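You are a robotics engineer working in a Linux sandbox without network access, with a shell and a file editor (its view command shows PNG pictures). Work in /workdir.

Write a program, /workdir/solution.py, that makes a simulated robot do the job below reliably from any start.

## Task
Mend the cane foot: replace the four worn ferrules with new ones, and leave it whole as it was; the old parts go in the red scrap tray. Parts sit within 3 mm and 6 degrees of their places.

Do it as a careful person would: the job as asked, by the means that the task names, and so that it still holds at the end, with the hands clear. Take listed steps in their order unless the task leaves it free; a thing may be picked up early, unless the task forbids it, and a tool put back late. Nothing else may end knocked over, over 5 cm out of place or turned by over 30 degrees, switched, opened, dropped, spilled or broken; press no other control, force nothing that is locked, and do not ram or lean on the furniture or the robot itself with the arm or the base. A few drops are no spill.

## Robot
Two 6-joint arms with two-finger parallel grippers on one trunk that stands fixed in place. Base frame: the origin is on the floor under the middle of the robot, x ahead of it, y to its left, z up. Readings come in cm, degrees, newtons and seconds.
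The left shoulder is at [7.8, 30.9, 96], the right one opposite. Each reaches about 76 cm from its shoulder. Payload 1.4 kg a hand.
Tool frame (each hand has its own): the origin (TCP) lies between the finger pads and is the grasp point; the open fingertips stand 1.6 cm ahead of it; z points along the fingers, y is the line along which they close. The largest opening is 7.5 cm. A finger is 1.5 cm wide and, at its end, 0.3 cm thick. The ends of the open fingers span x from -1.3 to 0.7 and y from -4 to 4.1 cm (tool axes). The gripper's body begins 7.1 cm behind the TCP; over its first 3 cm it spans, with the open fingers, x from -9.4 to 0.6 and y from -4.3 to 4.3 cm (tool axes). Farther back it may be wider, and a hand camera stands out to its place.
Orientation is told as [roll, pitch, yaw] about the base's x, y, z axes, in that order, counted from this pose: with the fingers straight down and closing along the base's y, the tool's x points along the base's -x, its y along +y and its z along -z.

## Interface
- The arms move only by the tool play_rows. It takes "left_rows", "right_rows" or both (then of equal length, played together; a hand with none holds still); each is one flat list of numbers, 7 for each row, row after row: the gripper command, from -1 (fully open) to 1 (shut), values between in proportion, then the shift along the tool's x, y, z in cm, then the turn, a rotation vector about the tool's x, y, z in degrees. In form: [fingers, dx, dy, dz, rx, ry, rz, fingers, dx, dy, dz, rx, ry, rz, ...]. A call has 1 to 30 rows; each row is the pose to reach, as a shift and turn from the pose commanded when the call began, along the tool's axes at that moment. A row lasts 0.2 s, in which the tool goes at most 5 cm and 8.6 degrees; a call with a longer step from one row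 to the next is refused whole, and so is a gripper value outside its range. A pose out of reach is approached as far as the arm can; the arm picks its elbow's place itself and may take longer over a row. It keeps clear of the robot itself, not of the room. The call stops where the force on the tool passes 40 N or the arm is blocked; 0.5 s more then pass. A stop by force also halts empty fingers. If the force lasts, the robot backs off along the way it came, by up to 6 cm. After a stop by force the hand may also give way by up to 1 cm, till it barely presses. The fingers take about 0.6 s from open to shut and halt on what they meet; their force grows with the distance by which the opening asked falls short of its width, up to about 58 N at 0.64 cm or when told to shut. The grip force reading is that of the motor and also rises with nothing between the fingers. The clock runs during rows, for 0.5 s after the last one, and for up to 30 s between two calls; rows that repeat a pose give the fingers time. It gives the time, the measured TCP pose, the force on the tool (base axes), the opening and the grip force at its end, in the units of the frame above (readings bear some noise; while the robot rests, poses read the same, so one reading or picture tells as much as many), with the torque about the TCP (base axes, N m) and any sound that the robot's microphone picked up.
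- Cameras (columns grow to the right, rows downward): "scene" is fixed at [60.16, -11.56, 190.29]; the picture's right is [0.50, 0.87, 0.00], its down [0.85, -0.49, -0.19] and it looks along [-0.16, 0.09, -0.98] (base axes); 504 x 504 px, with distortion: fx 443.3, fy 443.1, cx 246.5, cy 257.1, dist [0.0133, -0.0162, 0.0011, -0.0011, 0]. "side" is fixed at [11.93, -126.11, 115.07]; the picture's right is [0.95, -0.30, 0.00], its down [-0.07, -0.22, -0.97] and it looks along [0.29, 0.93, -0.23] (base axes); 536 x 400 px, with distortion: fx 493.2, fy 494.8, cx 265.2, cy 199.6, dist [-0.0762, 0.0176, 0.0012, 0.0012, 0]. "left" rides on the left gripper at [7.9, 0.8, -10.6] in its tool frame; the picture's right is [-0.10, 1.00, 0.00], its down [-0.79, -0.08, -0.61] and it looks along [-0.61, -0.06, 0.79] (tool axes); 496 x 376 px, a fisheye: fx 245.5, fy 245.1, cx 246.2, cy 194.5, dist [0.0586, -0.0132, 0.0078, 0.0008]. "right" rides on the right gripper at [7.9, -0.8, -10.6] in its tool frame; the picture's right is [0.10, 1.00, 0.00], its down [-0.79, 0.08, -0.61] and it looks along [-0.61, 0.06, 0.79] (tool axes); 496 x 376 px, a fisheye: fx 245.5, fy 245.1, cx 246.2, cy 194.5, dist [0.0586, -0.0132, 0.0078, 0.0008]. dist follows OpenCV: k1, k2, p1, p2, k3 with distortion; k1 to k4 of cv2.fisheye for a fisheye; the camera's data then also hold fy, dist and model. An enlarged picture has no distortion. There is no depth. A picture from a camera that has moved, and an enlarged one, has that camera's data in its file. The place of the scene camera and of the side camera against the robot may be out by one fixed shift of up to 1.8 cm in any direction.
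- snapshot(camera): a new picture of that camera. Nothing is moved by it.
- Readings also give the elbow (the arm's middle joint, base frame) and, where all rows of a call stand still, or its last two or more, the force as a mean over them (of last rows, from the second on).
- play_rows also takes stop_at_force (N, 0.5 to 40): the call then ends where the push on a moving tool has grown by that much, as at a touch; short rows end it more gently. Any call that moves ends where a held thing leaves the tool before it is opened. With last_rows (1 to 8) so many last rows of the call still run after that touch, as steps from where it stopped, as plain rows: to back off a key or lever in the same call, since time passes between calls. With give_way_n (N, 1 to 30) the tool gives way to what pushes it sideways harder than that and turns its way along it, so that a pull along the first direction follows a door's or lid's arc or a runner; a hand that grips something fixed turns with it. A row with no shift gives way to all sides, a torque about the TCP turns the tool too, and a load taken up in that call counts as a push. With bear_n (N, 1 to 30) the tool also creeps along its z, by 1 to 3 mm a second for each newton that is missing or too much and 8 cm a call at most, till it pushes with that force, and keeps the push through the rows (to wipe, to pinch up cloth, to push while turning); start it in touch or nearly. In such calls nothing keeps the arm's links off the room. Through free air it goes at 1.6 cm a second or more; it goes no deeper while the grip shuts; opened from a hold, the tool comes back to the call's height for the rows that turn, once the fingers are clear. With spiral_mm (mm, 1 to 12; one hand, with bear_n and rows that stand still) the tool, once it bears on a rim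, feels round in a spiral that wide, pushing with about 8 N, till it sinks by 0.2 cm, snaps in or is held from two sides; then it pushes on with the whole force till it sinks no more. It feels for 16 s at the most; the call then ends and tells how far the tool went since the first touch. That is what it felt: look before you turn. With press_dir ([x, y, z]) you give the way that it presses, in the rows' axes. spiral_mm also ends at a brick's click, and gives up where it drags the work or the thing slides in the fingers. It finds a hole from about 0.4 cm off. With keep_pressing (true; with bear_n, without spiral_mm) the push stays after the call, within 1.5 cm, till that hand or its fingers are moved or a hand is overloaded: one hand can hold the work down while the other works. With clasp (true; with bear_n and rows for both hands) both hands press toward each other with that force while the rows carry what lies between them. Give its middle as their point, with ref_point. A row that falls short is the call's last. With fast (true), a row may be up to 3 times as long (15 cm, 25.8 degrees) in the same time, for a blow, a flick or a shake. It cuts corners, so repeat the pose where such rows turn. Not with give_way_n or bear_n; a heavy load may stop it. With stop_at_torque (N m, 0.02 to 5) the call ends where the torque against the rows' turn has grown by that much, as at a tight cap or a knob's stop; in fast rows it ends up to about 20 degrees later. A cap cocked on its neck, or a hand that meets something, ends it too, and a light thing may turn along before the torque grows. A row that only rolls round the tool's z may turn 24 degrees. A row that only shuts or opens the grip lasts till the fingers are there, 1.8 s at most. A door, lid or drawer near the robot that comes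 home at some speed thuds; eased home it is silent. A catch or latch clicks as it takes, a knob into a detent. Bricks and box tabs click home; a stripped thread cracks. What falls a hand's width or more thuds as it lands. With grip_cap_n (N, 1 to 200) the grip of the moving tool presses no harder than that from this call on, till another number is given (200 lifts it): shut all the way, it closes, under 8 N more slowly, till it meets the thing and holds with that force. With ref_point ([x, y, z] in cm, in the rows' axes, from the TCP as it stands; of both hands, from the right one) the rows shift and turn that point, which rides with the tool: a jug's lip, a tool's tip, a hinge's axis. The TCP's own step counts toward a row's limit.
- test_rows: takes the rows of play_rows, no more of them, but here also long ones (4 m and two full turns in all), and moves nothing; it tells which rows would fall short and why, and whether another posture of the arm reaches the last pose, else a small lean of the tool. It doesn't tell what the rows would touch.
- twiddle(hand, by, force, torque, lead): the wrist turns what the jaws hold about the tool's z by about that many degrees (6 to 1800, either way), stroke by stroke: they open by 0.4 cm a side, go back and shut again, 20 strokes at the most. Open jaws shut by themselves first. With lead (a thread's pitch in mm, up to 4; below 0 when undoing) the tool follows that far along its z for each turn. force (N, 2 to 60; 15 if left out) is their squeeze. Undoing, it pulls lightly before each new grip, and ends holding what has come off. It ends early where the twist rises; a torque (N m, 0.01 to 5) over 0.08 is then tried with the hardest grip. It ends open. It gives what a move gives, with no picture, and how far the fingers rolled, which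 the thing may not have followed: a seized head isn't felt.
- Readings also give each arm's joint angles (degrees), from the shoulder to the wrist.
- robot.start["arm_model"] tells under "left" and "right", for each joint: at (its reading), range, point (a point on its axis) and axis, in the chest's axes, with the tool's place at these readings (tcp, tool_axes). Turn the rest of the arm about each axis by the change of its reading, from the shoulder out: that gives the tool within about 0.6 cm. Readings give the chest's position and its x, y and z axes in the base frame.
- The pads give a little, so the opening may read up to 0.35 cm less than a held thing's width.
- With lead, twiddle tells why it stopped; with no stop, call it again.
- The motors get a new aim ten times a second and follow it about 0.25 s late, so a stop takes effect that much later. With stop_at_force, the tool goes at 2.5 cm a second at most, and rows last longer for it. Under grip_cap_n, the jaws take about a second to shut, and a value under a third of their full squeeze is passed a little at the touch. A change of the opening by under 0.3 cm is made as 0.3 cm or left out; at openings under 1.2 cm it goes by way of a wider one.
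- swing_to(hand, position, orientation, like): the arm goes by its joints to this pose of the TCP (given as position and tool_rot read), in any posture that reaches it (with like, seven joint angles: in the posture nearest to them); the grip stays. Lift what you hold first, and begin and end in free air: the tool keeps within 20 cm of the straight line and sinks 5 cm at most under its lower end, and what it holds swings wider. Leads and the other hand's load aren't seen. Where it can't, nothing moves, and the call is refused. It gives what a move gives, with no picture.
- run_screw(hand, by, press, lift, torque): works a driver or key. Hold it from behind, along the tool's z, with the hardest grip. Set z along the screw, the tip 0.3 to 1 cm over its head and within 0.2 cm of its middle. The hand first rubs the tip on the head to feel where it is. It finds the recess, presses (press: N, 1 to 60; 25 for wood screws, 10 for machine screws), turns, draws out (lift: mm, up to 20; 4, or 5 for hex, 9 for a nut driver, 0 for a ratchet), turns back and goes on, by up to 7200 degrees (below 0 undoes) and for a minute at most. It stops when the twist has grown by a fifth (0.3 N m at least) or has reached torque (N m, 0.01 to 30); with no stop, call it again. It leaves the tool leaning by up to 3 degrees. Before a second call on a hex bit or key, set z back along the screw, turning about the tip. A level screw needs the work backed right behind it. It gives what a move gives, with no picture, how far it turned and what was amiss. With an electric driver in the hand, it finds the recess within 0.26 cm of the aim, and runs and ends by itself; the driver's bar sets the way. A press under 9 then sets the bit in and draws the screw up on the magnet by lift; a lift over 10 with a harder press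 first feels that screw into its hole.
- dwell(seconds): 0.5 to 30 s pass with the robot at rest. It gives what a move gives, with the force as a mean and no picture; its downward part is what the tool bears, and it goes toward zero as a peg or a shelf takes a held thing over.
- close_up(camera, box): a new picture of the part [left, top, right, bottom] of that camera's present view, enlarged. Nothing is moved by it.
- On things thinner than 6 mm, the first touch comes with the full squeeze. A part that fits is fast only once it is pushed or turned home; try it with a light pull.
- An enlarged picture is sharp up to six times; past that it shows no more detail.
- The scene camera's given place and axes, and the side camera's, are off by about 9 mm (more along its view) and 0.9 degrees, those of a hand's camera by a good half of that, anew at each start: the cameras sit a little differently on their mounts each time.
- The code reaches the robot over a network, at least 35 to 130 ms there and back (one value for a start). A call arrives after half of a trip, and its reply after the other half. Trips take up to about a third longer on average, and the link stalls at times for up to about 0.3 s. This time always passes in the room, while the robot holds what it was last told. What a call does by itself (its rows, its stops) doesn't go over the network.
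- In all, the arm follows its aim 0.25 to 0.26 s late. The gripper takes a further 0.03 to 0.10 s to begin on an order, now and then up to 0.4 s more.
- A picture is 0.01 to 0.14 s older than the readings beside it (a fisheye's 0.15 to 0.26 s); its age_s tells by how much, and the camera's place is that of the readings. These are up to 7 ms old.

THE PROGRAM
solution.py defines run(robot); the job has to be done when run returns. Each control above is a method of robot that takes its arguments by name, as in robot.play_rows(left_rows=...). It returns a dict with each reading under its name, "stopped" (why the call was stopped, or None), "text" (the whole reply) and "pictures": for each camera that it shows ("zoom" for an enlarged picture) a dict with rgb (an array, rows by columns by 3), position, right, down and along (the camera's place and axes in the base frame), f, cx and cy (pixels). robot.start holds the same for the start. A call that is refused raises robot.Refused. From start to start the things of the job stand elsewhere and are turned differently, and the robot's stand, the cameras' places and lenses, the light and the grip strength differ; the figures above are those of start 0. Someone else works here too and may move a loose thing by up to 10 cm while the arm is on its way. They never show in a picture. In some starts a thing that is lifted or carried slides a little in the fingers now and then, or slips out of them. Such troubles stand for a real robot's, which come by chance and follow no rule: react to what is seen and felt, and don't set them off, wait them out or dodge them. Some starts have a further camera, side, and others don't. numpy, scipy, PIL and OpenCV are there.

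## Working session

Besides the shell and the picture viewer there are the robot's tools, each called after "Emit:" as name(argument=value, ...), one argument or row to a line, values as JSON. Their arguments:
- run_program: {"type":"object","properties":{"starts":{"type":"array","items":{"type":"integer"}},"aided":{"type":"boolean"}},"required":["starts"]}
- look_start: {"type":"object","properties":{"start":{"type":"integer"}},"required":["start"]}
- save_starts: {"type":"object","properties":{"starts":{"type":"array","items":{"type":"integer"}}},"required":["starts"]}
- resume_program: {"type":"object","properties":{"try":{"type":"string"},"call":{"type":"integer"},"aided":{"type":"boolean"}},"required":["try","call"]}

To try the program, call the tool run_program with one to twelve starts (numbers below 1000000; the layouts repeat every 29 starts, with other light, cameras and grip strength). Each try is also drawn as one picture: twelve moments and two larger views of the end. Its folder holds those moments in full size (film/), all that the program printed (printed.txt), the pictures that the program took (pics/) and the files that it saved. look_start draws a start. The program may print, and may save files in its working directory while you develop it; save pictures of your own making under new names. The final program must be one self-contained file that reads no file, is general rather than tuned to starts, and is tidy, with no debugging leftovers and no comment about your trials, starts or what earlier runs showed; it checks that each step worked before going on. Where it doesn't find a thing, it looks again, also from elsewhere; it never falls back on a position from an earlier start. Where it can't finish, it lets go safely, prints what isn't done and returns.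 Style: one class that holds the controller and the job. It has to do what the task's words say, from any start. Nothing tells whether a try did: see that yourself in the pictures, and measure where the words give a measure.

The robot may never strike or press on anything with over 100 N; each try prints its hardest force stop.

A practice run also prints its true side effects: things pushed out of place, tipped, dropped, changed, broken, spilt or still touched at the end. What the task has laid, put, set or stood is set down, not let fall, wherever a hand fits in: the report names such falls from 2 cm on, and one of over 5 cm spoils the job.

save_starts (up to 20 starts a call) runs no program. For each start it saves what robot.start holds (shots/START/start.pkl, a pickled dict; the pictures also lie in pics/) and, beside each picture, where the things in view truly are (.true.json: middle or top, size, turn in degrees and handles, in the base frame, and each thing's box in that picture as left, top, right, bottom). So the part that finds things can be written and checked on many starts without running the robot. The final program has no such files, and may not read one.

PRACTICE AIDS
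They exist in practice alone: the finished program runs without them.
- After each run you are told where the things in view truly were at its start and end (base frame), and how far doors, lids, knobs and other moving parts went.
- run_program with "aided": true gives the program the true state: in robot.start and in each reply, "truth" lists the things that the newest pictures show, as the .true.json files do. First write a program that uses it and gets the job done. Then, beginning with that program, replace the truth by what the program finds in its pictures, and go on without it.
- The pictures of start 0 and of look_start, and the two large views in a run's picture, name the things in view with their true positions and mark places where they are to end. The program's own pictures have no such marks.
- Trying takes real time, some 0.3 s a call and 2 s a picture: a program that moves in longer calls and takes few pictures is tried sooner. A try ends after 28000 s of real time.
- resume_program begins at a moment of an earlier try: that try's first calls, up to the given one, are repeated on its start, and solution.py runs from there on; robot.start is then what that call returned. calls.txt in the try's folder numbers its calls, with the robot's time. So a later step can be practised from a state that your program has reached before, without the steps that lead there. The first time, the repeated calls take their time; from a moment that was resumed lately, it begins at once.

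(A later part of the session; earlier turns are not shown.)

```bash
cd /workdir; cat src/a_geom.py src/b_arm.py
```

```text
"""Mend a four-legged cane foot: pull off the worn ferrules, scrap them, push on new ones.

Lengths are in cm and angles in radians, unless a name or comment says degrees.
A ferrule's axis points from its open mouth to its head.
"""
from contextlib import contextmanager, suppress
from itertools import chain
from types import SimpleNamespace as Record

import cv2
import numpy as np
from scipy.linalg import block_diag
from scipy.spatial.transform import Rotation

HANDS = ("left", "right")
UP = np.array([0.0, 0.0, 1.0])
FINGERS_DOWN = np.diag([-1.0, 1.0, -1.0])
rad = np.radians

# The parts. A solid is a list of convex pieces, each a list of (radius, place along the axis).
FERRULE = ([(1.2, -2.0), (1.4, 0.85)], [(1.4, 0.85), (1.6, 1.05), (1.6, 1.85), (1.45, 2.0)])
ROD = ([(0.8, -3.6), (0.8, 0.0)],)      # the straight end of a leg, from its top down


# ---------------------------------------------------------------- geometry

def unit(v):
    v = np.asarray(v, float)
    return v / (np.linalg.norm(v, axis=-1, keepdims=True) + 1e-12)


def turn(vector):
    """Rotation matrices of rotation vectors."""
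    vector = np.asarray(vector, float)
    return Rotation.from_rotvec(vector.reshape(-1, 3)).as_matrix().reshape(vector.shape[:-1] + (3, 3))


def turn_vector(matrix):
    return Rotation.from_matrix(matrix).as_rotvec()


def turn_between(a, b):
    """The smallest rotation that takes direction a to direction b."""
    return turn(unit(np.cross(a, b)) * angle_between(a, b))


def angle_between(a, b):
    return np.arccos(np.clip(np.sum(unit(a) * unit(b), axis=-1), -1, 1))


def frame_along(axis):
    """Rotations whose third column is the axis, and whose first is level."""
    first = unit(np.cross(UP + [1e-6, 0, 0], axis))
    return np.stack([first, np.cross(axis, first), axis], axis=-1)


def heading(angle):
    angle = np.asarray(angle, float)
    return np.stack([np.cos(angle), np.sin(angle), 0 * angle], axis=-1)


def tool_rotation(azimuth, tilt, lean=0.0):
    """Fingers pointing down, tipped by tilt toward the azimuth, then leant sideways about that direction."""
    azimuth, tilt, lean = (np.asarray(a, float)[..., None] for a in np.broadcast_arrays(azimuth, tilt, lean))
    return turn(azimuth * UP) @ turn(lean * [1, 0, 0]) @ turn(tilt * [0, -1, 0]) @ FINGERS_DOWN


def grid(*values):
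    """Every combination of the values, as one flat array for each."""
    return [a.ravel() for a in np.meshgrid(*values, indexing="ij")]


# ---------------------------------------------------------------- cameras

def view_of(picture):
    u, _, v = np.linalg.svd(np.array([picture["right"], picture["down"], picture["along"]], float).T)
    return Record(rgb=np.asarray(picture["rgb"]), pos=np.array(picture["position"], float), rot=u @ v,
                  f=np.array([picture["f"], picture.get("fy", picture["f"])], float),
                  c=np.array([picture["cx"], picture["cy"]], float),
                  model=picture.get("model"), dist=picture.get("dist"), slopes={},
                  hidden=np.zeros(np.shape(picture["rgb"])[:2], np.float32))


def distort(view, xy):
    """From the ideal image plane to the lens's."""
    r2 = np.sum(xy ** 2, axis=-1, keepdims=True)
    if view.model == "fisheye":
        r = np.sqrt(r2) + 1e-9
        t = np.arctan(r)
        return xy * t / r * np.polyval([*view.dist[::-1], 1.0], t * t)
    if view.model == "radial":
        k1, k2, p1, p2, k3 = view.dist
        r2 = np.minimum(r2, 1.5)
        slant = 2 * (xy[..., :1] * p2 + xy[..., 1:] * p1)
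        return xy * (np.polyval([k3, k2, k1, 1.0], r2) + slant) + r2 * [p2, p1]
    return xy


def project(view, points):
    local = (np.asarray(points, float) - view.pos) @ view.rot
    return distort(view, local[..., :2] / np.maximum(local[..., 2:], 1e-3)) * view.f + view.c


def on_level(view, pixels, height):
    """Where the rays through these pixels meet a level plane."""
    goal = (np.asarray(pixels, float) - view.c) / view.f
    xy = goal.copy()
    for _ in range(20):
        xy = xy + (goal - distort(view, xy))
    ray = np.concatenate([xy, np.ones_like(xy[..., :1])], axis=-1) @ view.rot.T
    return view.pos + ray * (height - view.pos[2]) / ray[..., 2:]


def in_picture(view, pixels, margin=2):
    height, width = view.rgb.shape[:2]
    return np.all((pixels > margin) & (pixels < np.array([width, height]) - 1 - margin), axis=-1)


def sample(image, pixels):
    """Interpolated values of an image at an array of pixels."""
    flat = np.clip(pixels, -9999, 9999).astype(np.float32).reshape(-1, 2)
    padded = np.resize(flat, (-(-len(flat) // 1000), 1000, 2))
    values = cv2.remap(image, padded, None, cv2.INTER_LINEAR, borderMode=cv2.BORDER_CONSTANT)
    return values.reshape((-1,) + image.shape[2:])[:len(flat)].reshape(pixels.shape[:-1] + image.shape[2:])


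def tones(rgb):
    """Log brightness, and warmth (log of red over blue), which shadows hardly lower."""
    rgb = rgb.astype(np.float32) + 10
    return np.dstack([np.log(rgb.mean(axis=2)), np.log(rgb[..., 0] / rgb[..., 2])])


# ---------------------------------------------------------------- fitting outlines to pictures

def solid_outline(solid, count=130, floor=-np.inf):
    """An outline function for a turned solid: points on its silhouette, and outward normals in the picture.

    Whatever lies lower along the axis than floor is left out."""
    angles = np.linspace(0, 2 * np.pi, 96, endpoint=False)
    pieces = [np.concatenate([r * heading(angles) + s * UP for r, s in rings]) for rings in solid]

    def outline(view, pos, rot):
        hulls = []
        for piece in pieces:
            pixels = project(view, pos + piece @ rot.T)
            order = cv2.convexHull(pixels.astype(np.float32), returnPoints=False).ravel()
            order = np.append(order, order[0])
            hulls.append((piece[order], pixels[order]))
        spacing = sum(np.linalg.norm(np.diff(p, axis=0), axis=1).sum() for _, p in hulls) / count
        points, normals = [], []
        for k, (corners, pixels) in enumerate(hulls):
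            steps = np.diff(pixels, axis=0)
            run = np.r_[0, np.cumsum(np.linalg.norm(steps, axis=1))]
            at = np.arange(spacing / 2, run[-1], spacing)
            side = np.searchsorted(run, at) - 1
            part = ((at - run[side]) / (run[side + 1] - run[side]))[:, None]
            point = corners[side] + part * (corners[side + 1] - corners[side])
            pixel = pixels[side] + part * steps[side]
            normal = unit(steps[side, ::-1] * [1, -1])
            normal *= np.sign(np.sum(normal * (pixel - pixels.mean(axis=0)), axis=1))[:, None]
            keep = point[:, 2] > floor
            for _, other in hulls[:k] + hulls[k + 1:]:
                other = other.astype(np.float32)
                keep &= [cv2.pointPolygonTest(other, (float(u), float(v)), True) < -1 for u, v in pixel]
            points.append(point[keep])
            normals.append(normal[keep])
        return pos + np.concatenate(points) @ rot.T, np.concatenate(normals)

    return outline


def joined_outline(*outlines):
    return lambda view, pos, rot: tuple(map(np.concatenate, zip(*(outline(view, pos, rot) for outline in outlines))))


def line_outline(lines, spacing=0.2):
    """An outline function for fixed polylines; outward is to the left of their way in the picture."""
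    starts, ways = [], []
    for line in lines:
        for a, b in zip(line[:-1], line[1:]):
            count = max(1, round(np.linalg.norm(b - a) / spacing))
            starts += [a + (b - a) * (k + 0.5) / count for k in range(count)]
            ways += [unit(b - a)] * count
    starts, ways = np.array(starts), np.array(ways)

    def outline(view, pos, rot):
        points = pos + starts @ rot.T
        along = project(view, points + 0.01 * ways @ rot.T) - project(view, points)
        return points, unit(along[:, ::-1] * [1, -1])

    return outline


def edge_strength(view, pixels, normals, blur, shade):
    """How much the picture looks like the rim of a thing of that shade at each pixel, from about 0 to 1."""
    blur = 2 ** (round(2 * np.log2(blur)) / 2)
    if blur not in view.slopes:
        smooth = cv2.GaussianBlur(tones(view.rgb), (0, 0), blur) * np.float32(2.5 * blur / 8)
        view.slopes[blur] = np.dstack([cv2.Sobel(smooth, -1, 1, 0), cv2.Sobel(smooth, -1, 0, 1)])
    slopes = sample(view.slopes[blur], pixels)
    nx, ny = normals[:, :1].astype(np.float32), normals[:, 1:].astype(np.float32)
    across = slopes[..., :2] * nx + slopes[..., 2:] * ny
    along = np.abs(slopes[..., :2] * ny - slopes[..., 2:] * nx)
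    light, warm = across[..., 0], across[..., 1]
    if shade == "black":
        step = light + 1.5 * np.maximum(warm, -0.1)
    elif shade == "grey":
        step = np.abs(light) + np.maximum(2.5 * warm, -warm)
    else:
        step = 1.5 * np.abs(light) + 1.5 * np.abs(warm)
    return np.maximum(np.tanh((step - 0.7 * (along[..., 0] + along[..., 1])) / 0.6), -0.2)


def linearise(view, outline, pos, rot, basis):
    """The outline's visible pixels, their normals, how they move with each column of the basis, and their share."""
    points, normals = outline(view, pos, rot)
    pixels = project(view, points)
    seen = in_picture(view, pixels, 3) & (sample(view.hidden, pixels) < 0.5)
    points, normals, pixels = points[seen], normals[seen], pixels[seen]
    moves = basis[:3].T[:, None] + np.cross(basis[3:].T[:, None], points - pos)
    return pixels, normals, (project(view, points + 0.01 * moves) - pixels) / 0.01, seen.mean()


def fit_outline(view, outline, pos, rots, spread, lean, shade, frame=np.eye(3), tries=3, flaw=lambda pos, rot: 0):
    """The pose near pos and one of the rots at which the outline best follows the picture's edges.

    spread (cm) and lean (radians) tell how unsure the given pose is along and about the frame's axes.
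    The result's score is about 1 for a crisp, whole outline, less the flaw of that pose."""
    rng = np.random.default_rng(0)
    basis = block_diag(frame * spread, frame * lean)

    def posed(rot, z):
        change = basis @ z
        return pos + change[:3], turn(change[3:]) @ rot

    def search(rot, z, offsets, blur):
        pixels, normals, motion, _ = linearise(view, outline, *posed(rot, z), basis)
        if len(pixels) < 12:
            return z + offsets, np.full(len(offsets), -1.0), np.zeros((len(offsets), 2))
        some = slice(None, None, max(1, len(pixels) // 50))
        moved = (offsets @ motion[:, some].reshape(6, -1)).reshape(len(offsets), -1, 2)
        score = edge_strength(view, pixels[some] + moved, normals[some], blur, shade).mean(axis=1)
        return z + offsets, score - 0.006 * np.sum((z + offsets) ** 2, axis=1), moved.mean(axis=1)

    pixels, _, motion, _ = linearise(view, outline, pos, rots[0], basis)
    best = Record(pos=pos, rot=rots[0], axis=rots[0][:, 2], score=0.0, rank=-1.0)
    if len(pixels) < 12:
        return best
    reach = np.sqrt(np.mean(np.sum(motion ** 2, axis=2), axis=1)) + 1e-6
    coarse = float(np.clip(reach.max() / 7, 1.5, np.ptp(pixels, axis=0).max() / 18 + 1.5))
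    offsets = rng.normal(size=(max(1200, 7000 // len(rots)), 6)) * np.where(reach > 0.6 * reach.max(), 1.5, 0.9)
    zs, scores, shifts = map(np.concatenate, zip(*(search(rot, np.zeros(6), offsets, coarse) for rot in rots)))
    rots = np.repeat(rots, len(offsets), axis=0)
    for _ in range(tries):
        first = int(np.argmax(scores))
        z, rot, cloud = zs[first], rots[first], np.diag(np.minimum(1.0, 2.5 * coarse / reach))
        scores[(np.linalg.norm(shifts - shifts[first], axis=1) < 3 * coarse) & (rots[:, :, 2] @ rot[:, 2] > 0.8)] = -9
        for blur in np.geomspace(coarse, 1.4, 5):
            tried, score, _ = search(rot, z, rng.normal(size=(500, len(cloud))) @ cloud, blur)
            elite = tried[np.argsort(-score)[:25]]
            z = elite[:8].mean(axis=0)
            cloud = np.vstack([(elite - z) / 4, np.diag(np.minimum(0.3, 0.3 * blur / reach))])
        for width in (4.0, 3.0, 2.0, 2.0):
            z = z + snap_to_edges(view, *linearise(view, outline, *posed(rot, z), basis)[:3], z, width, shade)
        place, rot = posed(rot, z)
        pixels, normals, _, seen = linearise(view, outline, place, rot, basis)
        if len(pixels) >= 12:
            score = float(edge_strength(view, pixels, normals, 1.4, shade).mean()) * min(1.0, seen / 0.45)
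            score -= flaw(place, rot)
            if score - 0.004 * z @ z > best.rank:
                best = Record(pos=place, rot=rot, axis=unit(rot[:, 2]), score=score, rank=score - 0.004 * z @ z)
    return best


def snap_to_edges(view, pixels, normals, motion, z, width, shade):
    """One least-squares step that lays the outline on the nearest edges, to a fraction of a pixel."""
    if len(pixels) < 12:
        return np.zeros(6)
    offsets = np.arange(-width - 1, width + 1.01, 0.5)
    line = pixels + offsets[:, None, None] * normals
    smooth = cv2.GaussianBlur(view.rgb.astype(np.float32), (0, 0), 1.0)
    slope = np.linalg.norm(sample(smooth, line + 0.5 * normals) - sample(smooth, line - 0.5 * normals), axis=2)
    peak = np.argmax(slope[1:-1] * np.exp(-0.5 * (offsets[1:-1, None] / width) ** 2), axis=0) + 1
    column = np.arange(len(pixels))
    before, top, after = (slope[peak + k, column] for k in (-1, 0, 1))
    found = offsets[peak] + 0.5 * np.clip((after - before) / (2 * (2 * top - before - after) + 1e-6), -1, 1)
    trust = np.clip(edge_strength(view, line[peak, column], normals, 1.4, shade), 0, 1) * 40 / len(pixels)
    trust *= top >= np.maximum(before, after) - 0.5
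    slopes = np.sum(motion * normals, axis=2).T
    step = np.zeros(6)
    for scale in (width, width / 2, width / 3, width / 3):
        weight = 4 * trust / (1 + ((found - slopes @ step) / scale) ** 2) ** 2
        step = np.linalg.solve(slopes.T * weight @ slopes + np.eye(6), slopes.T @ (weight * found) - z)
    return step
from a_geom import *


# ---------------------------------------------------------------- the arms
# Joint vectors: bearing, upper arm's rise, elbow, wrist pitch, wrist yaw, wrist roll.

FINGERS_AHEAD = np.array([[0.0, 0, 1], [0, 1, 0], [-1, 0, 0]])
TUCKED = rad([108, -95, -85, 0, 0])                 # all joints but the bearing, with the hand drawn in
FRICTION = rad([0.35, 0.8, 0.85, 1.1, 0.6, 0.6])    # how far a moving joint trails its command, to begin with

STIFFNESS = np.array([80.0, 80, 80, 10, 10, 10])    # N m per radian


def read_pose(reading, hand):
    rot = Rotation.from_euler("xyz", reading[hand + "_tool_rot"], degrees=True).as_matrix() @ FINGERS_DOWN
    return np.array(reading[hand + "_position"], float), rot


def arm_geometry(start, hand):
    """Link lengths and joint limits, from the robot's own model."""
    model = start["arm_model"][hand]
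    real = np.linalg.norm(model["axis"], axis=1) > 0.5
    axes = unit(np.array(model["axis"])[real])
    points = np.array(model["point"])[real] + start["chest position"]
    tcp = np.array(model["tcp"]) + start["chest position"]
    rot = Rotation.from_matrix(np.array(model["tool_axes"]).T).as_matrix()
    ahead = unit((points[3] - points[0]) * [1, 1, 0])
    wrist = points[4] + axes[4] * (axes[4] @ (points[5] - points[4]))
    places = [(p - points[0]) @ ahead + 1j * p[2] for p in (*points[1:4], wrist)]
    arm = Record(base=points[0] * [1, 1, 0], shoulder=places[0], links=np.abs(np.diff(places)),
                 wrist=(wrist - tcp) @ rot, limits=np.tile([[-9.0], [9.0]], 6))
    joints = inverse(arm, tcp, rot)[0]
    signs = np.sign(np.sum(axes * turn_vector(forward(arm, joints + 0.01 * np.eye(6))[1] @ rot.T), axis=1))
    travel = rad(np.array(model["range"])[real] - np.array(model["at"])[real, None])
    arm.limits = np.sort(joints + signs * travel.T, axis=0)
    return arm


def skeleton(arm, joints):
    """The shoulder, elbow, pitch joint and wrist centre."""
    steps = arm.links * np.exp(1j * np.cumsum(joints[..., 1:4], axis=-1))
    places = arm.shoulder + np.concatenate([0 * steps[..., :1], np.cumsum(steps, axis=-1)], axis=-1)
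    return arm.base + places.real[..., None] * heading(joints[..., :1]) + places.imag[..., None] * UP


def forward(arm, joints):
    angles = np.stack([-joints[..., 1:4].sum(axis=-1), joints[..., 4], joints[..., 5]], axis=-1)
    wrist = Rotation.from_euler("YZX", angles.reshape(-1, 3)).as_matrix().reshape(angles.shape + (3,))
    rot = turn(joints[..., :1] * UP) @ wrist @ FINGERS_AHEAD
    return skeleton(arm, joints)[..., 3, :] - rot @ arm.wrist, rot


def inverse(arm, pos, rot):
    """The joints for tool poses, and how far they are from the nearest limit (below zero: out of reach)."""
    wrist = pos + rot @ arm.wrist - arm.base
    bearing = np.arctan2(wrist[..., 1], wrist[..., 0])
    m = turn(-bearing[..., None] * UP) @ rot @ FINGERS_AHEAD.T
    pitch = np.arctan2(m[..., 2, 0], m[..., 0, 0])
    yaw, roll = np.arcsin(np.clip(m[..., 1, 0], -1, 1)), np.arctan2(-m[..., 1, 2], m[..., 1, 1])
    upper, fore, neck = arm.links
    span = np.hypot(wrist[..., 0], wrist[..., 1]) + 1j * wrist[..., 2] - neck * np.exp(1j * pitch) - arm.shoulder
    elbow = -np.arccos(np.clip((np.abs(span) ** 2 - upper ** 2 - fore ** 2) / (2 * upper * fore), -1, 0.995))
    rise = np.angle(span / (upper + fore * np.exp(1j * elbow)))
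    joints = np.stack([bearing, rise, elbow, pitch - rise - elbow, yaw, roll], axis=-1)
    margin = np.minimum(joints - arm.limits[0], arm.limits[1] - joints).min(axis=-1)
    return joints, np.minimum(margin, rad(4) * (upper + fore - 0.5 - np.abs(span)))


def strain(arm, joints, force):
    """How far past a posture the joints must be commanded for the tool to exert a force, and no twist."""
    levers = (forward(arm, joints + 1e-4 * np.eye(6))[0] - forward(arm, joints)[0]) / 1e-4 / 100
    return levers @ force / STIFFNESS


def row_counts(arm, path):
    """How many rows each step of a path of postures takes at full speed."""
    pos, rot = forward(arm, path)
    cosine = (np.sum(rot[..., 1:, :, :] * rot[..., :-1, :, :], axis=(-1, -2)) - 1) / 2
    return np.maximum(np.linalg.norm(np.diff(pos, axis=-2), axis=-1) / 4.2, np.arccos(np.clip(cosine, -1, 1)) / rad(7.4))


def paced(arm, path, pace):
    """One posture for each row along a path, setting off and arriving gently."""
    if len(path) == 2:
        path = np.linspace(*path, 8)
    run = np.r_[0, np.cumsum(row_counts(arm, path))] / pace
    for count in range(1, 999):
        rows = np.arange(count)
        strides = np.minimum(1, np.minimum((rows + 1) / 1.5, (count - rows) / 2.5))
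        if strides.sum() >= run[-1]:
            break
    return np.stack([np.interp(np.cumsum(strides) / strides.sum() * run[-1], run, joint) for joint in path.T], axis=1)
```

```bash
cd /workdir; cat src/c_scene.py src/d_plan.py
```

```text
from b_arm import *


# ---------------------------------------------------------------- finding things on the table

LEG_PLACES = np.array([[-6.0, -8.5, 0], [-6, 8.5, 0], [6, 8.5, 0], [6, -8.5, 0]])
TRAY_HALF, TRAY_HEIGHT = np.array([10.0, 7.5]), 3.5
BOARD_HALF, BOARD_HEIGHT = 6.25, 1.2
PEG_PLACES = np.array([[-3.0, -3, 0], [-3, 3, 0], [3, 3, 0], [3, -3, 0]])
CELL = 1 / 3                                # of the plan, a picture of the work area from straight above
PLAN_CORNER = np.array([-15.0, -100.0])
PLAN_XY = PLAN_CORNER + CELL * np.dstack(np.mgrid[:330, :600])


def plan_of(view, height, image=None):
    points = np.dstack([PLAN_XY, np.full(PLAN_XY.shape[:2], height)])
    return sample(view.rgb if image is None else image, project(view, points))


def plan_value(plan, points):
    return sample(plan.astype(np.float32), (np.asarray(points)[..., :2] - PLAN_CORNER)[..., ::-1] / CELL)


def ring_mean(plan, inner, outer):
    radius = np.hypot(*np.mgrid[-12:13, -12:13]) * CELL
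    ring = ((radius >= inner) & (radius <= outer)).astype(np.float32)
    return cv2.filter2D(plan.astype(np.float32), -1, ring / ring.sum())


def peaks(plan, count, apart):
    """The highest points of a plan, no two closer than apart, as x, y and value."""
    plan, found = plan.copy(), []
    for _ in range(count):
        row, column = np.unravel_index(np.argmax(plan), plan.shape)
        found.append([*PLAN_XY[row, column], plan[row, column]])
        cv2.circle(plan, (int(column), int(row)), int(apart / CELL), -9.0, -1)
    return np.array(found)


def redness(rgb):
    """Above 0.25 on the tray, near zero on grey, below zero on wood."""
    logs = np.log(rgb.astype(np.float32) + 10)
    return logs[..., 0] - 2 * logs[..., 1] + logs[..., 2]


def depth_inside(mask):
    """How far each place of a plan lies inside a region; below zero outside it."""
    mask = mask.astype(np.uint8)
    inside, outside = (np.minimum(cv2.distanceTransform(m, cv2.DIST_L2, 5), 999) for m in (mask, 1 - mask))
    return CELL * (inside - outside)


def largest_region(mask):
    count, labels, stats, _ = cv2.connectedComponentsWithStats(mask.astype(np.uint8))
    return labels == 1 + np.argmax(stats[1:, cv2.CC_STAT_AREA]) if count > 1 else labels > 0


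def filled_hull(mask):
    filled = np.zeros(mask.shape, np.uint8)
    if mask.any():
        cv2.fillConvexPoly(filled, cv2.convexHull(cv2.findNonZero(mask.astype(np.uint8))), 1)
    return filled > 0


def best_rectangle(evidence):
    """How deep each place of a plan lies inside the rectangle that takes in the most evidence."""
    places, values = PLAN_XY[::3, ::3].reshape(-1, 2), evidence[::3, ::3].ravel()
    middle, fits = np.median(places[values > 0.5], axis=0), []
    for yaw in rad(np.arange(0, 90, 1)):
        axes = turn(yaw * UP)[:2, :2]
        cells, bounds = ((places - middle) @ axes + 250).astype(int), np.array([[235, 235], [265, 265]])
        for k in (0, 1, 0, 1):
            band = (cells[:, 1 - k] >= bounds[0, 1 - k]) & (cells[:, 1 - k] < bounds[1, 1 - k])
            sums = np.r_[0, np.cumsum(np.bincount(cells[:, k], values * band))]
            high = np.argmax(sums - np.minimum.accumulate(sums))
            bounds[:, k] = high - np.argmin(sums[high::-1]), high
        fits.append((np.ptp(sums[bounds[:, 1]]), axes, bounds - 250))
    _, axes, (low, high) = max(fits, key=lambda fit: fit[0])
    local = (PLAN_XY - middle) @ axes
    return np.minimum(local - low, high - local).min(axis=2)


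def table_regions(view, table):
    """How deep each place lies inside the table's top, and inside the leaflet that stands on it."""
    plan = plan_of(view, table)
    light, warmth = np.moveaxis(tones(plan), 2, 0)
    wood = (warmth > 0.55) & (redness(plan) < -0.05)
    lit = np.percentile(light[wood], 80)
    seen = plan_of(view, table, 1 - view.hidden) > 0.5
    evidence = np.clip((light - lit + 0.55) / 0.4, -1, 1)
    evidence = np.where(wood | (evidence < 0), evidence, 0.4 * (light > lit))
    top = best_rectangle(evidence * seen * (redness(plan) < 0.25) - 0.02)
    pale = (warmth < 0.5) & (light > lit - 0.3) & seen
    printed = ring_mean(pale, 0, 3) * ring_mean(pale & (light > ring_mean(light, 0, 1) + 0.08), 0, 4)
    paper = filled_hull(largest_region(ring_mean(pale & (top > 0) & (ring_mean(printed > 0.04, 0, 4) > 0.1), 0, 1) > 0.7))
    return top, depth_inside(paper)


def rubber_spots(plan):
    """How much each place looks like a ferrule: a dull or dark patch among warm or bright tones."""
    light, warmth = np.moveaxis(tones(plan), 2, 0)
    darker, duller = (ring_mean(tone, 2.3, 3.3) - ring_mean(tone, 0, 1.2) for tone in (light, np.minimum(warmth, 0.9)))
    contrast = duller + 0.25 * np.minimum(darker, 1) + 2 * np.minimum(darker + 0.1, 0)
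    ground = ring_mean((warmth > 0.55) | (light > np.percentile(light, 90)), 2.3, 4)
    return contrast * np.minimum(ground / 0.7, 1) * (ring_mean(plan.any(axis=2), 0, 2) > 0.99)


def looks_worn(view, ferrule):
    """Worn ferrules are grey, hardly darker than the table; new ones are black."""
    ways = heading(rad(np.arange(0, 360, 15)))
    light = tones(view.rgb)[..., 0]
    own, around = (sample(light, project(view, ferrule.pos + reach * ways)) for reach in (0.8, 2.8))
    return bool(np.median(own) - np.percentile(around, 60) > -0.42)


def shifted(plan, offset):
    """The plan's values at an offset from each place."""
    return cv2.warpAffine(plan, np.c_[np.eye(2), -offset[1::-1] / CELL], plan.shape[::-1])


def guess_cane(view, height):
    """The tops of four worn ferrules on the corners of the foot's rectangle, and how clear the faintest is.

    A worn top is a colourless bull's-eye: a bright dot, a dark ring and a pale rim."""
    plan = plan_of(view, height)
    light, warmth = np.moveaxis(tones(plan), 2, 0)
    ways = heading(rad(np.arange(0, 360, 45)))
    ring = np.array([shifted(light, 0.8 * way) for way in ways])
    rim = np.array([shifted(light, 1.25 * way) for way in ways])
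    eyes = np.minimum(light - ring.max(axis=0), 0.15) + np.minimum(np.sort(rim - ring, axis=0)[2], 0.05)
    eyes -= np.maximum(ring_mean(warmth, 0, 1.3) - 0.5, 0) + np.maximum(ring.std(axis=0) - 0.06, 0)
    tops = peaks(eyes, 30, 2.5)[:, :2] @ [1, 1j]
    first, second = (ends[:, None] for ends in grid(tops, tops))
    shape = LEG_PLACES @ [1, 1j, 0]
    stretch = (first - second) / 2 / shape[0]
    corners = (first + second) / 2 + stretch * shape
    corners = np.dstack([corners.real, corners.imag, np.full(corners.shape, height)])
    clearness = plan_value(cv2.dilate(eyes, np.ones((3, 3))), corners)
    score = np.where(np.abs(np.abs(stretch[:, 0]) - 1) < 0.18, clearness.min(axis=1) + clearness.mean(axis=1), -9)
    best = int(np.argmax(score))
    return view.pos + (corners[best] - view.pos) / np.abs(stretch[best]), float(clearness[best].min())


def find_tray(view, table, area):
    """The tray's middle and yaw whose silhouette best covers the red in a picture, and the share of it seen red."""
    reddest = cv2.blur(((redness(plan_of(view, table + 2)) > 0.25) & area).astype(np.float32), (45, 45))
    middle, around = peaks(reddest, 1, 1)[0], np.arange(-21, 21.1, 0.75)
    pixels = project(view, np.r_[middle[:2], table + TRAY_HEIGHT] + np.c_[tuple(grid(around, around, [0]))])
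    pixels = pixels[in_picture(view, pixels) & (sample(view.hidden, pixels) < 0.5)]
    if len(pixels) < 20:
        return Record(share=0.0)
    colours = sample(cv2.blur(view.rgb, (3, 3)), pixels)[None]
    red, warmth = redness(colours)[0], tones(colours)[0, :, 1]
    evidence = np.clip((red - 0.18) / 0.15, -1, 1) * np.where(red > 0.18, 1, np.clip((warmth - 0.4) / 0.2, 0, 1))
    levels = [((on_level(view, pixels, table + height) @ [1, 1j, 0]).astype(np.complex64), TRAY_HALF - inset)
              for height, inset in ((TRAY_HEIGHT, 0.0), (0.5, 0.7))]
    rng = np.random.default_rng(0)
    tried = np.c_[middle[:2] + 2.5 * rng.normal(size=(1500, 2)), rng.uniform(0, np.pi, 1500)]
    for width in (1.0, 0.5, 0.25, 0.1, 0.0):
        inside = False
        for places, half in levels:
            local = (places - (tried[:, :2] @ [1, 1j])[:, None]) * np.exp(-1j * tried[:, 2:])
            inside = inside | (np.abs(local.real) < half[0]) & (np.abs(local.imag) < half[1])
        order = np.argsort(1.5 * np.linalg.norm(tried[:, :2] - middle[:2], axis=1) - inside @ evidence)
        share = np.sum(evidence[inside[order[0]]] > 0.5) / max(inside[order[0]].sum(), 60)
        tried = np.repeat(tried[order[:15]], 15, axis=0) + width * rng.normal(size=(225, 3)) * [1, 1, 0.1]
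    return Record(pos=np.r_[tried[0, :2], table], yaw=tried[0, 2], share=float(share))


def depth_in_tray(tray, points):
    """How far inside the tray's rim the points lie, as seen from above."""
    return np.min(TRAY_HALF - np.abs((points[..., :2] - tray.pos[:2]) @ turn(tray.yaw * UP)[:2, :2]), axis=-1)


def tray_has_moved(view, tray):
    """Whether red shows well outside the place where the tray stood, or wood well inside it."""
    height, depth = tray.pos[2] + 2, depth_in_tray(tray, PLAN_XY)
    plan = plan_of(view, height)
    red, wood = redness(plan) > 0.25, (redness(plan) < -0.05) & (tones(plan)[..., 1] > 0.55)
    amiss = (red & (depth < -2) & (depth > -12)) | (wood & (depth > 2))
    return np.sum(amiss & (plan_of(view, height, view.hidden) < 0.5)) * CELL ** 2 > 8


def find_board(view, table, area):
    """The peg board is wood on wood: it is told by its straight rim and its four pegs."""
    plan = plan_of(view, table + BOARD_HEIGHT)
    light, warmth = np.moveaxis(tones(plan), 2, 0)
    wood = cv2.erode(((warmth > 0.6) & (redness(plan) < 0.1)).astype(np.float32), np.ones((3, 3)))
    smooth = cv2.GaussianBlur(light, (0, 0), 0.7)
    slope = np.dstack([cv2.Sobel(smooth, -1, 0, 1), cv2.Sobel(smooth, -1, 1, 0)]) / 8
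    knobs = np.minimum(ring_mean(np.minimum(np.linalg.norm(slope, axis=2), 0.08) * wood, 0.3, 1.0), 0.04)
    offsets = CELL * np.dstack(np.mgrid[-32:33, -32:33]) @ [1, 1j]
    best = Record(score=-1.0)
    for yaw in rad(np.arange(0, 90, 4)):
        local, score = offsets * np.exp(-1j * yaw), 0
        for across, along, normal in ((local.real, local.imag, yaw), (local.imag, local.real, yaw + np.pi / 2)):
            edge = np.abs(slope @ heading(normal)[:2]) - np.abs(slope @ heading(normal + np.pi / 2)[:2])
            rim = (np.abs(np.abs(across) - BOARD_HALF - 0.1) < 0.35) & (np.abs(along) < BOARD_HALF)
            score = score + cv2.filter2D((np.clip(edge, -0.04, 0.04) * wood).astype(np.float32), -1, rim / rim.sum())
        pegs = np.min([shifted(knobs, turn(yaw * UP) @ peg) for peg in PEG_PLACES], axis=0)
        x, y, value = peaks((score + pegs) * area, 1, 1)[0]
        if value > best.score:
            best = Record(pos=np.array([x, y, table]), yaw=yaw, score=value)
    return best
from c_scene import *


# ---------------------------------------------------------------- room for the hand

FOOT_HEIGHT = 12.4                          # from the table to a seated ferrule's top
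ROD_TOP = 0.8                               # from a seated ferrule's middle to the top of the leg in it
FULL_OPENING = 7.5
FIRM_GRIP, LIGHT_GRIP = 200, 3              # N; off its leg, a ferrule gives in a firm grip and no longer fits
RELAY = 3.0                                 # what laying a ferrule down and taking it anew adds to a plan's cost
HOVER = 5.0                                 # how far above a grasp the hand stops to look
PINCH = np.array([-0.2, 0.0, 0.7])          # where the pads meet a ferrule, in the tool frame
LENS = np.array([7.9, 0.0, -10.6])          # roughly where a hand's camera is, in the tool frame
LYING = rad(82)                             # between the vertical and the axis of a ferrule that lies flat
HEAD, NECK, WAIST = 1.4, 1.05, -0.4         # places along a ferrule's axis at which it is taken

# Balls (x, y, z, radius) that cover the hand, in the tool frame. A finger's y counts from its pad.
FINGER_BALLS = np.array([
    (-0.35, 0.15, 1.35, 0.25), (0.35, 0.15, 1.3, 0.25), (-1.2, 0.2, 0.4, 0.35), (0.35, 0.2, 0.2, 0.35),
    (-2.2, 0.4, -1.2, 0.55), (0.1, 0.4, -1.2, 0.6), (-3.2, 0.7, -3.0, 0.8), (-0.3, 0.8, -3.0, 1.0),
    (-1.0, 1.9, -5.8, 1.8), (-4.4, 1.2, -5.6, 1.4), (-8.2, 0.6, -6.5, 1.1)])
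BODY_BALLS = np.array([(x, y, -8.7, 1.9) for x in (-7.6, -4.4, -1.2) for y in (-2.6, 2.6)] + [
    (-4.4, 0, -12, 3.2), (2, 0, -12, 0.7), (5, 0, -12, 0.7), (-4, 0, -4.6, 0.0), (9, 0, -12, 2.3)])
PALM, CAMERA = -12, -11                     # the last two of these, counted from the end of all the arm's balls


def arm_balls(arm, joints, opening, hold=None):
    """Balls that cover the hand, what it holds, and the arm; the last three are the upper arm's."""
    finger = FINGER_BALLS + [0, opening / 2, 0, 0]
    load = [] if hold is None else [(*(hold.pos + s * hold.axis), 1.6) for s in (-1, 1)]
    hand = np.vstack([finger, finger * [1, -1, 1, 1], *load, BODY_BALLS])
    doubt = 0.06 * np.maximum(np.linalg.norm(hand[:, :3], axis=1) - 2, 0)
    pos, rot = forward(arm, joints)
    shoulder, elbow, neck, wrist = np.moveaxis(skeleton(arm, joints), -2, 0)
    pitch = joints[..., 1:4].sum(axis=-1)[..., None]
    motor = wrist + 5.5 * (np.cos(pitch) * UP - np.sin(pitch) * heading(joints[..., 0]))
    links = [wrist, motor, *np.linspace(neck, elbow, 5), *np.linspace(elbow, shoulder, 4)[1:]]
    centres = np.concatenate([pos[..., None, :] + hand[:, :3] @ np.swapaxes(rot, -1, -2), np.stack(links, axis=-2)], -2)
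    return centres, np.r_[hand[:, 3] + doubt, 4.5, 5.0, [6.0] * 4, 7.7, [5.0] * 3]


def block(pos, half, rot=np.eye(3), rounding=0.0, soft=False):
    """A rounded box that is in the way. Touching a soft one does no harm, but may spoil a grasp."""
    return Record(pos=np.asarray(pos, float), half=np.asarray(half, float), rot=rot, rounding=rounding, soft=soft)


def bar(a, b, radius, soft=False):
    return block((a + b) / 2, [0, 0, np.linalg.norm(b - a) / 2], frame_along(unit(b - a)), radius, soft)


def distance_to(obstacle, points):
    beyond = np.abs((points - obstacle.pos) @ obstacle.rot) - obstacle.half
    x, y, z = np.moveaxis(beyond, -1, 0)
    outside = np.maximum(beyond, 0)
    inside = np.minimum(np.maximum(np.maximum(x, y), z), 0)
    return np.sqrt(np.einsum("...i,...i", outside, outside)) + inside - obstacle.rounding


def gaps(room, arm, joints, opening, hold=None):
    """For each posture, the smallest gaps to the table, to hard things and to soft things."""
    centres, radii = arm_balls(arm, joints, opening, hold)
    palm, camera, upper_arm = centres[:, PALM], centres[:, CAMERA], centres[:, -4:]
    hard = np.linalg.norm(upper_arm - camera[:, None], axis=2).min(axis=1) - 7.5
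    hard = np.minimum(hard, distance_to(room.plate, palm) - 9.3)        # as far as the robot keeps it from itself
    centres, radii = centres[:, :-3], radii[:-3]
    height = centres[..., 2] - room.table
    soft = np.min((height - 2.5 * plan_value(room.paper, centres)) / 2.7 - radii, axis=1)
    for obstacle in room.blocks:
        which = np.flatnonzero(distance_to(obstacle, palm) < 30)
        least = soft if obstacle.soft else hard
        least[which] = np.minimum(least[which], np.min(distance_to(obstacle, centres[which]) - radii, axis=1))
    return np.min(height - radii, axis=1), hard, soft


def pose_costs(room, arm, pos, rot, opening, rises=(0, HOVER / 2, HOVER)):
    """How awkward each tool pose is, the way straight down to it included; infinite where it can't be done."""
    costs = np.full(len(pos), np.inf)
    which = np.flatnonzero((rot[:, 2, 2] < -np.cos(rad(66))) & (np.abs(rot[:, 2, 1]) < 0.3))
    joints, margin = inverse(arm, pos[which] + np.multiply.outer(rises, UP)[:, None], rot[which])
    margin = margin.min(axis=0)
    reached = margin > rad(4)
    if not reached.any():
        return costs
    which, joints, margin = which[reached], joints[:, reached], margin[reached]
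    table, hard, soft = (gap.reshape(len(rises), -1).min(axis=0) for gap in gaps(room, arm, joints.reshape(-1, 6), opening))
    sight = pos[which] + np.multiply.outer([0.3, 0.45, 0.6, 0.75], rot[which] @ LENS + HOVER * UP)
    clear = np.min([distance_to(obstacle, sight).min(axis=0) for obstacle in room.blocks if not obstacle.soft], axis=0)
    cost = (3 * np.maximum(1 - margin / rad(16), 0) ** 2 + 4 * np.maximum(0.55 - table, 0)
            + 3 * np.maximum(1 - hard / 2, 0) ** 2 + 2 * np.maximum(0.7 - soft, 0) + 2 * np.maximum(1.3 - clear, 0)
            + 3 * np.abs(rot[which, 2, 1]) + (rot[which, 2, 0] + 0.25) ** 2 + 0.1 * joints[0, :, 5] ** 2
            + 6 * np.maximum(-joints[0, :, 2] - rad(128), 0))
    for miss in room.missed:                # what has gone wrong once is next tried another way
        cost += 2 * ((np.linalg.norm(pos[which] - miss.pos, axis=1) < 4)
                     & (np.linalg.norm(rot[which] - miss.rot, axis=(1, 2)) < 0.6))
    costs[which] = np.where((table > 0.15) & (hard > 0), cost, np.inf)
    return costs


def ferrule_axis(way, tilt):
    way, tilt = np.broadcast_arrays(way, tilt)
    return np.sin(tilt)[..., None] * heading(way) + np.cos(tilt)[..., None] * UP


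def hold_across(slope, place, pinch=PINCH):
    """A ferrule between the pads; it would stand mouth down with the tool tilted by slope."""
    axis = -np.array([np.sin(slope), 0, np.cos(slope)])
    return Record(pos=pinch - place * axis, axis=axis, width=3.2, cost=1.5 if place == WAIST else 0.0)


def hold_askew(way, tilt):
    """A lying ferrule end to end or aslant between the pads, for places where the hand can't turn far enough."""
    return Record(pos=PINCH + [0, 0, 0.2], axis=ferrule_axis(way, LYING) @ tool_rotation(0, tilt),
                  width=4.0 * abs(np.sin(way)) + 3.2 * abs(np.cos(way)), cost=1.5 + 3 * abs(np.sin(2 * way)))


def place_held(hold):
    """Where the pads are on a ferrule: how far along its axis, and how far off it."""
    offset = PINCH - hold.pos
    return offset @ hold.axis, np.linalg.norm(np.cross(offset, hold.axis))


NECK_HOLDS = [hold_across(slope, NECK) for slope in rad(np.arange(-180, 180, 5))]
HOLDS = (NECK_HOLDS + [hold_across(slope, WAIST) for slope in rad(np.arange(-180, 180, 5))]
         + list(map(hold_askew, *grid(rad([-155, -115, -90, -65, -25, 25, 65, 90, 115, 155]), rad([5, 20, 35, 45])))))


def tool_poses(hold, places, axes):
    """The tool poses that put a held ferrule at each place with each axis: one for every roll about that axis."""
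    first = unit(np.cross([0, 1.0, 0] if abs(hold.axis[1]) < 0.7 else UP, hold.axis))
    inside = np.stack([np.cross(hold.axis, first), -first, hold.axis])
    rot = frame_along(axes)[:, None] @ (turn(rad(np.arange(0, 360, 7.5))[:, None] * UP) @ inside)
    return places[:, None] - rot @ hold.pos, rot


def best_poses(room, arm, holds, places, axes, **how):
    """For each hold and each pose of the ferrule: the least cost, and the tool pose that has it."""
    pos, rot = (np.array(part) for part in zip(*(tool_poses(hold, places, axes) for hold in holds)))
    costs = np.empty(pos.shape[:3])
    for width in {hold.width for hold in holds}:
        some = np.array([hold.width == width for hold in holds])
        costs[some] = pose_costs(room, arm, pos[some].reshape(-1, 3), rot[some].reshape(-1, 3, 3), width + 1.6,
                                 **how).reshape(costs[some].shape)
    best = (*np.indices(costs.shape[:2]), np.argmin(costs, axis=2))
    return costs[best], pos[best], rot[best]


def resting_height(axis):
    """How high a ferrule's middle is when its lowest point touches the ground."""
    radius, place = np.concatenate(FERRULE).T
    return np.max(radius * np.hypot(axis[..., :1], axis[..., 1:2]) - place * axis[..., 2:], axis=-1)


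def stays_put(axis):
    """Whether a ferrule that is let go with this axis stays as it is: standing, or lying flat."""
    return (np.abs(axis[..., 2]) > np.cos(rad(18))) | (np.abs(axis[..., 2] - np.cos(LYING)) < 0.1)


def route(room, arm, goal):
    """The stretches of a short, safe way from the arm's posture to the goal, or None."""
    def ways_out(joints):
        pos, rot = forward(arm, joints)
        rises = np.array([3.0, 7, 12, 18])[:, None]
        raised, margin = inverse(arm, pos + rises * UP - rises ** 2 / 40 * heading(joints[0]), np.tile(rot, (4, 1, 1)))
        return [joints, *raised[margin > 0], np.r_[joints[0], TUCKED]]

    corners = np.array([(arm.joints, a, b, goal) for a in ways_out(arm.joints) for b in ways_out(goal)])
    stretches = [np.linspace(corners[:, k], corners[:, k + 1], count, axis=1) for k, count in enumerate((8, 30, 8))]
    paths = np.concatenate(stretches, axis=1)
    gap = np.min(gaps(room, arm, paths.reshape(-1, 6), arm.opening, arm.hold), axis=0).reshape(len(paths), -1)
    risk = 12 * np.exp(-np.maximum(gap, -5) / 0.8)
    if arm.hold:                            # what slips out should stay on the table
        places = forward(arm, paths)[0]
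        height = places[..., 2] - room.table
        risk += 0.1 * height + 0.3 * np.maximum(0.7 * height + 2 - plan_value(room.tabletop, places), 0)
    cost = np.sum(row_counts(arm, paths) * (1 + risk[:, 1:]), axis=1)
    best = int(np.argmin(cost))
    if gap[best].min() < min(0, gap[best, 0], gap[best, -1]) - 0.7:
        return None
    return [stretch[best] for stretch in stretches if np.ptp(stretch[best], axis=0).max() > 1e-6]
```

```bash
cd /workdir; sed -n 272,290p src/e_job.py; cat dev/t12.py | head -60; cat dev/build.py; ls dev; ls -d try* runs/* 2>/dev/null | head -50; ls
```

```text
                point = (point - pos) @ rot
            size = np.array(wide.rgb.shape[1::-1])
            half = np.clip(wide.f[0] * radius / np.linalg.norm(point - wide.pos), size[0] / 12, size.min() / 2 - 1)
            middle = np.clip(project(wide, point), half, size - half)
            box = [int(edge) for edge in np.r_[middle - half, middle + half]]
            view = view_of(self.robot.close_up(camera=camera, box=box)["pictures"]["zoom"])
        view.camera = camera
        if arm is None:
            view.pos = view.pos + self.scene_shift
            for each in self.arms:
                view.hidden = np.maximum(view.hidden, arm_shadow(view, each, each.joints))
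            if point is None:
                self.views[camera] = view
            return view
        rot = view.rot @ arm.mount[1].T
        pos = view.pos - rot @ arm.mount[0]
        view.pos, view.rot, view.tool = pos + rot @ arm.lens.pos, rot @ arm.lens.rot, (pos, rot)
        finger = np.vstack([FINGER_EDGE, FINGER_ROOT]) + [0, self.width(arm) / 2, 0]
        for corners in (finger, finger * [1, -1, 1], np.c_[tuple(grid([-9.4, 0.7], [-6, 6], [-7, -10]))]):
# hand-camera sightings of loose ferrules
import sys,glob,re
sys.path.insert(0,'/workdir/dev')
from lg import *
np.set_printoptions(suppress=True,precision=2,linewidth=200)
for d in sorted(sum((glob.glob(f'/workdir/runs/{r}_start*') for r in sys.argv[1:]),[])):
    run=d.split('/')[-1]
    try: V,F,P=load(run)
    except Exception as e: print(run,e); continue
    T=open(d+'/trace.txt').read().split('\n')
    for f in F:
        if f.kind=='ferrule' and 'rots' not in f.args and f.n in V and V[f.n].camera!='scene' and f.args['spread'][2]==0.7:
            v=V[f.n]; ways=heading(rad(np.arange(0,360,15))); light=tones(v.rgb)[...,0]
            own,around=(sample(light,project(v,f.pos+r*ways)) for r in (0.8,2.8))
            i=next(k for k,l in enumerate(T) if f'loose#{f.n} ' in l)
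            nxt=next((l for l in T[i+1:i+7] if 'touch' in l or not l.startswith(' ')),'')
            m=re.search(r'miss \[(.*?)\] F \[(.*?)\]',nxt)
            w=next((re.search(r' w ([\d.]+)',l)[1] for l in T[T.index(nxt,i)+1:][:1] if ' w ' in l),'') if m else ''
            tilt=np.degrees(np.arcsin(-v.tool[1][2,0]))
            print(run,f.n,v.camera[0],f.args['shade'],f'{f.score:.2f} t{tilt:.0f} az{f.axis[2]:.2f}','d',f.pos-f.args['pos'],f'own {np.median(own):.2f} rel {np.median(own)-np.percentile(around,60):.2f}',*((f'missz {m[1].split()[2]} Fz{m[2].split(",")[2]} w {w}',) if m else (nxt[:40],)))
import re,sys
parts=[open(f'/workdir/src/{n}.py').read() for n in('a_geom','b_arm','c_scene','d_plan','e_job')]
s=parts[0]+''.join(re.sub(r'^from \w+ import \*\n','',p) for p in parts[1:])
for extra in sys.argv[1:]: s+='\n\n'+open(f'/workdir/dev/{extra}.py').read()
open('/workdir/solution.py','w').write(s)
a1.py
a2.py
a3.py
a4.py
a5.py
a6.py
a7.py
b1.py
b2.py
b3.py
base0.py
bl.py
build.py
c1.py
c2.py
c3.py
cam0.py
dbg.py
e1.py
e2.py
e3.py
fz.py
gr.py
griptest.py
jt.py
k1.py
k2.py
kin.py
lg.py
m1.png
m2.png
m3.png
mkexp.py
mkjob.py
mock.py
mont.py
pn.py
po.py
r1.py
s1.py
s2.py
s3.py
s4.py
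s5.py
s6.py
sl.py
solution_010.py
sp.py
sum.py
t1.py
t10.py
t11.py
t12.py
t13.py
t2.py
t3.py
t4.py
t5.py
t6.py
t7.py
t8.py
t9.py
tr.sh
vis.py
runs/003_start0
runs/004_start0
runs/005_start0
runs/006_start0
runs/007_start0
runs/007_start2
runs/008_start0
runs/008_start1
runs/008_start12
runs/008_start16
runs/008_start4
runs/008_start9
runs/009_start16
runs/010_start0
runs/010_start1
runs/010_start12
runs/010_start16
runs/010_start4
runs/010_start9
runs/011_start4
runs/012_start4
runs/013_start4
runs/014_start0
runs/014_start1
runs/014_start12
runs/014_start16
runs/014_start18
runs/014_start21
runs/014_start4
runs/014_start9
runs/015_start1
runs/016_start1
runs/017_start21
runs/018_start21
runs/019_start21
runs/020_start11
runs/020_start12
runs/020_start15
runs/020_start20
runs/020_start21
runs/020_start24
runs/020_start26
runs/020_start27
runs/020_start3
runs/020_start9
runs/021_start12
runs/022_start12
runs/023_start3
runs/024_start12
runs/025_start10
dev
pics
runs
shots
solution.py
src
start0
```

```bash
cd /workdir; cat dev/t1.py | head -70; ls runs | tail -30; cat dev/tr.sh
```

```text
import sys,pickle
sys.path.insert(0,'src');sys.path.insert(0,'dev')
from e_job import *
from sum import truth
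np.set_printoptions(suppress=True,precision=2,linewidth=200)
def make(n):
    d=pickle.load(open(f'shots/{n}/start.pkl','rb'));T=truth(n)
    class R: start=d
    j=CaneMender(R)
    W=[t for t in T if t['name']=='worn ferrule'];legs=np.array([t['centre'] for t in W],float)
    j.table=74.;j.cane=Record(pos=legs.mean(0)*[1,1,0]+74*UP,rot=turn(rad(W[0]['yaw']+90)*UP))
    j.fitter,j.helper=sorted(j.arms,key=lambda a:np.linalg.norm(a.base-j.cane.pos))
    j.legs=[Record(pos=p,seat=p,state='worn') for p in legs]
    j.legs.sort(key=lambda leg: np.linalg.norm(leg.pos - j.fitter.base))
    t=[t for t in T if t['name']=='red scrap tray'][0];j.tray=Record(pos=np.r_[t['top'][:2],74.],yaw=rad(t['yaw']+90))
    B=[t for t in T if t['name']=='peg board'];j.board=Record(pos=np.r_[B[0]['centre'][:2] if B else (60.5,33),74.],yaw=rad(B[0]['yaw']) if B else 0.,score=1)
    j.tabletop,j.paper=table_regions(j.views['scene'],74.)
    j.loose=[Record(pos=np.array(t['centre'],float),axis=ferrule_axis(1.,rad(t['tilt'])),worn=False) for t in T if t['name']=='new ferrule']
    return j
if __name__=='__main__':
  for n in map(int,sys.argv[1:]):
    j=make(n)
    print(n,'links',j.fitter.links,j.fitter.shoulder,j.fitter.wrist)
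    hold=j.leg_grasp(j.legs[0])[2];print('hold',hold.pos,hold.axis)
    floor = np.c_[tuple(grid(np.linspace(-7.5, 7.5, 11), np.linspace(-5, 5, 7), [0.4]))]
    spots=j.tray.pos + floor @ turn(j.tray.yaw * UP).T
    spot, way, tilt = grid(np.arange(len(spots)), rad(np.arange(-180, 180, 10)), rad(np.arange(0, 76, 5)))
    rot = tool_rotation(way, tilt)
    for arm in j.arms:
      for drop in (0,.7,1.4,2.5,4):
        places = spots[spot] + np.outer(drop + resting_height(rot @ hold.axis), UP)
        pos = places - rot @ hold.pos
        jt,m=inverse(arm,pos,rot)
        costs = pose_costs(j.room(), arm, pos, rot, hold.width + 1.0, rises=(0, 3, 6))
        k=np.argmin(costs)
        ok=m>rad(4)
        g=gaps(j.room(),arm,jt[ok],4.2) if ok.any() else [np.zeros(1)]*3
        print(arm.name,drop,'reach',ok.sum(),'finite',np.isfinite(costs).sum(),'best',costs[k],floor[spot[k]],np.degrees([way[k],tilt[k]]),'maxhard',g[1].max().round(2))
025_start5
025_start6
025_start7
025_start8
026_start29
026_start30
026_start31
026_start33
026_start41
026_start43
026_start44
026_start45
026_start47
026_start50
026_start54
026_start57
033_start33
034_start33
035_start102
035_start131
035_start61
035_start62
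035_start63
035_start64
035_start65
035_start66
035_start70
035_start73
035_start86
035_start91
#!/bin/bash
# short story of runs
for r in "$@"; do f=runs/$r/trace.txt; [ -f $f ] || f=runs/$r/printed.txt
echo "== $r"; grep -E "^(pull_off|scrap|fetch|lay_down|put_on|press_home|survey|Trouble|Done|Not done|END)|STOP|HEARD.*(thud|crack)" $f | sed -E 's/^(pull_off|scrap|fetch|lay_down|put_on|press_home|survey) #([0-9]+) t([0-9]+).*/\1#\2/; s/; the commanded pose.*one//; s/^ +//; s/stopped in row [0-9]+ //' | tr '\n' ' ' | sed 's/pull_off/pull/g; s/press_home/press/g; s/lay_down/lay/g'; echo; done
```

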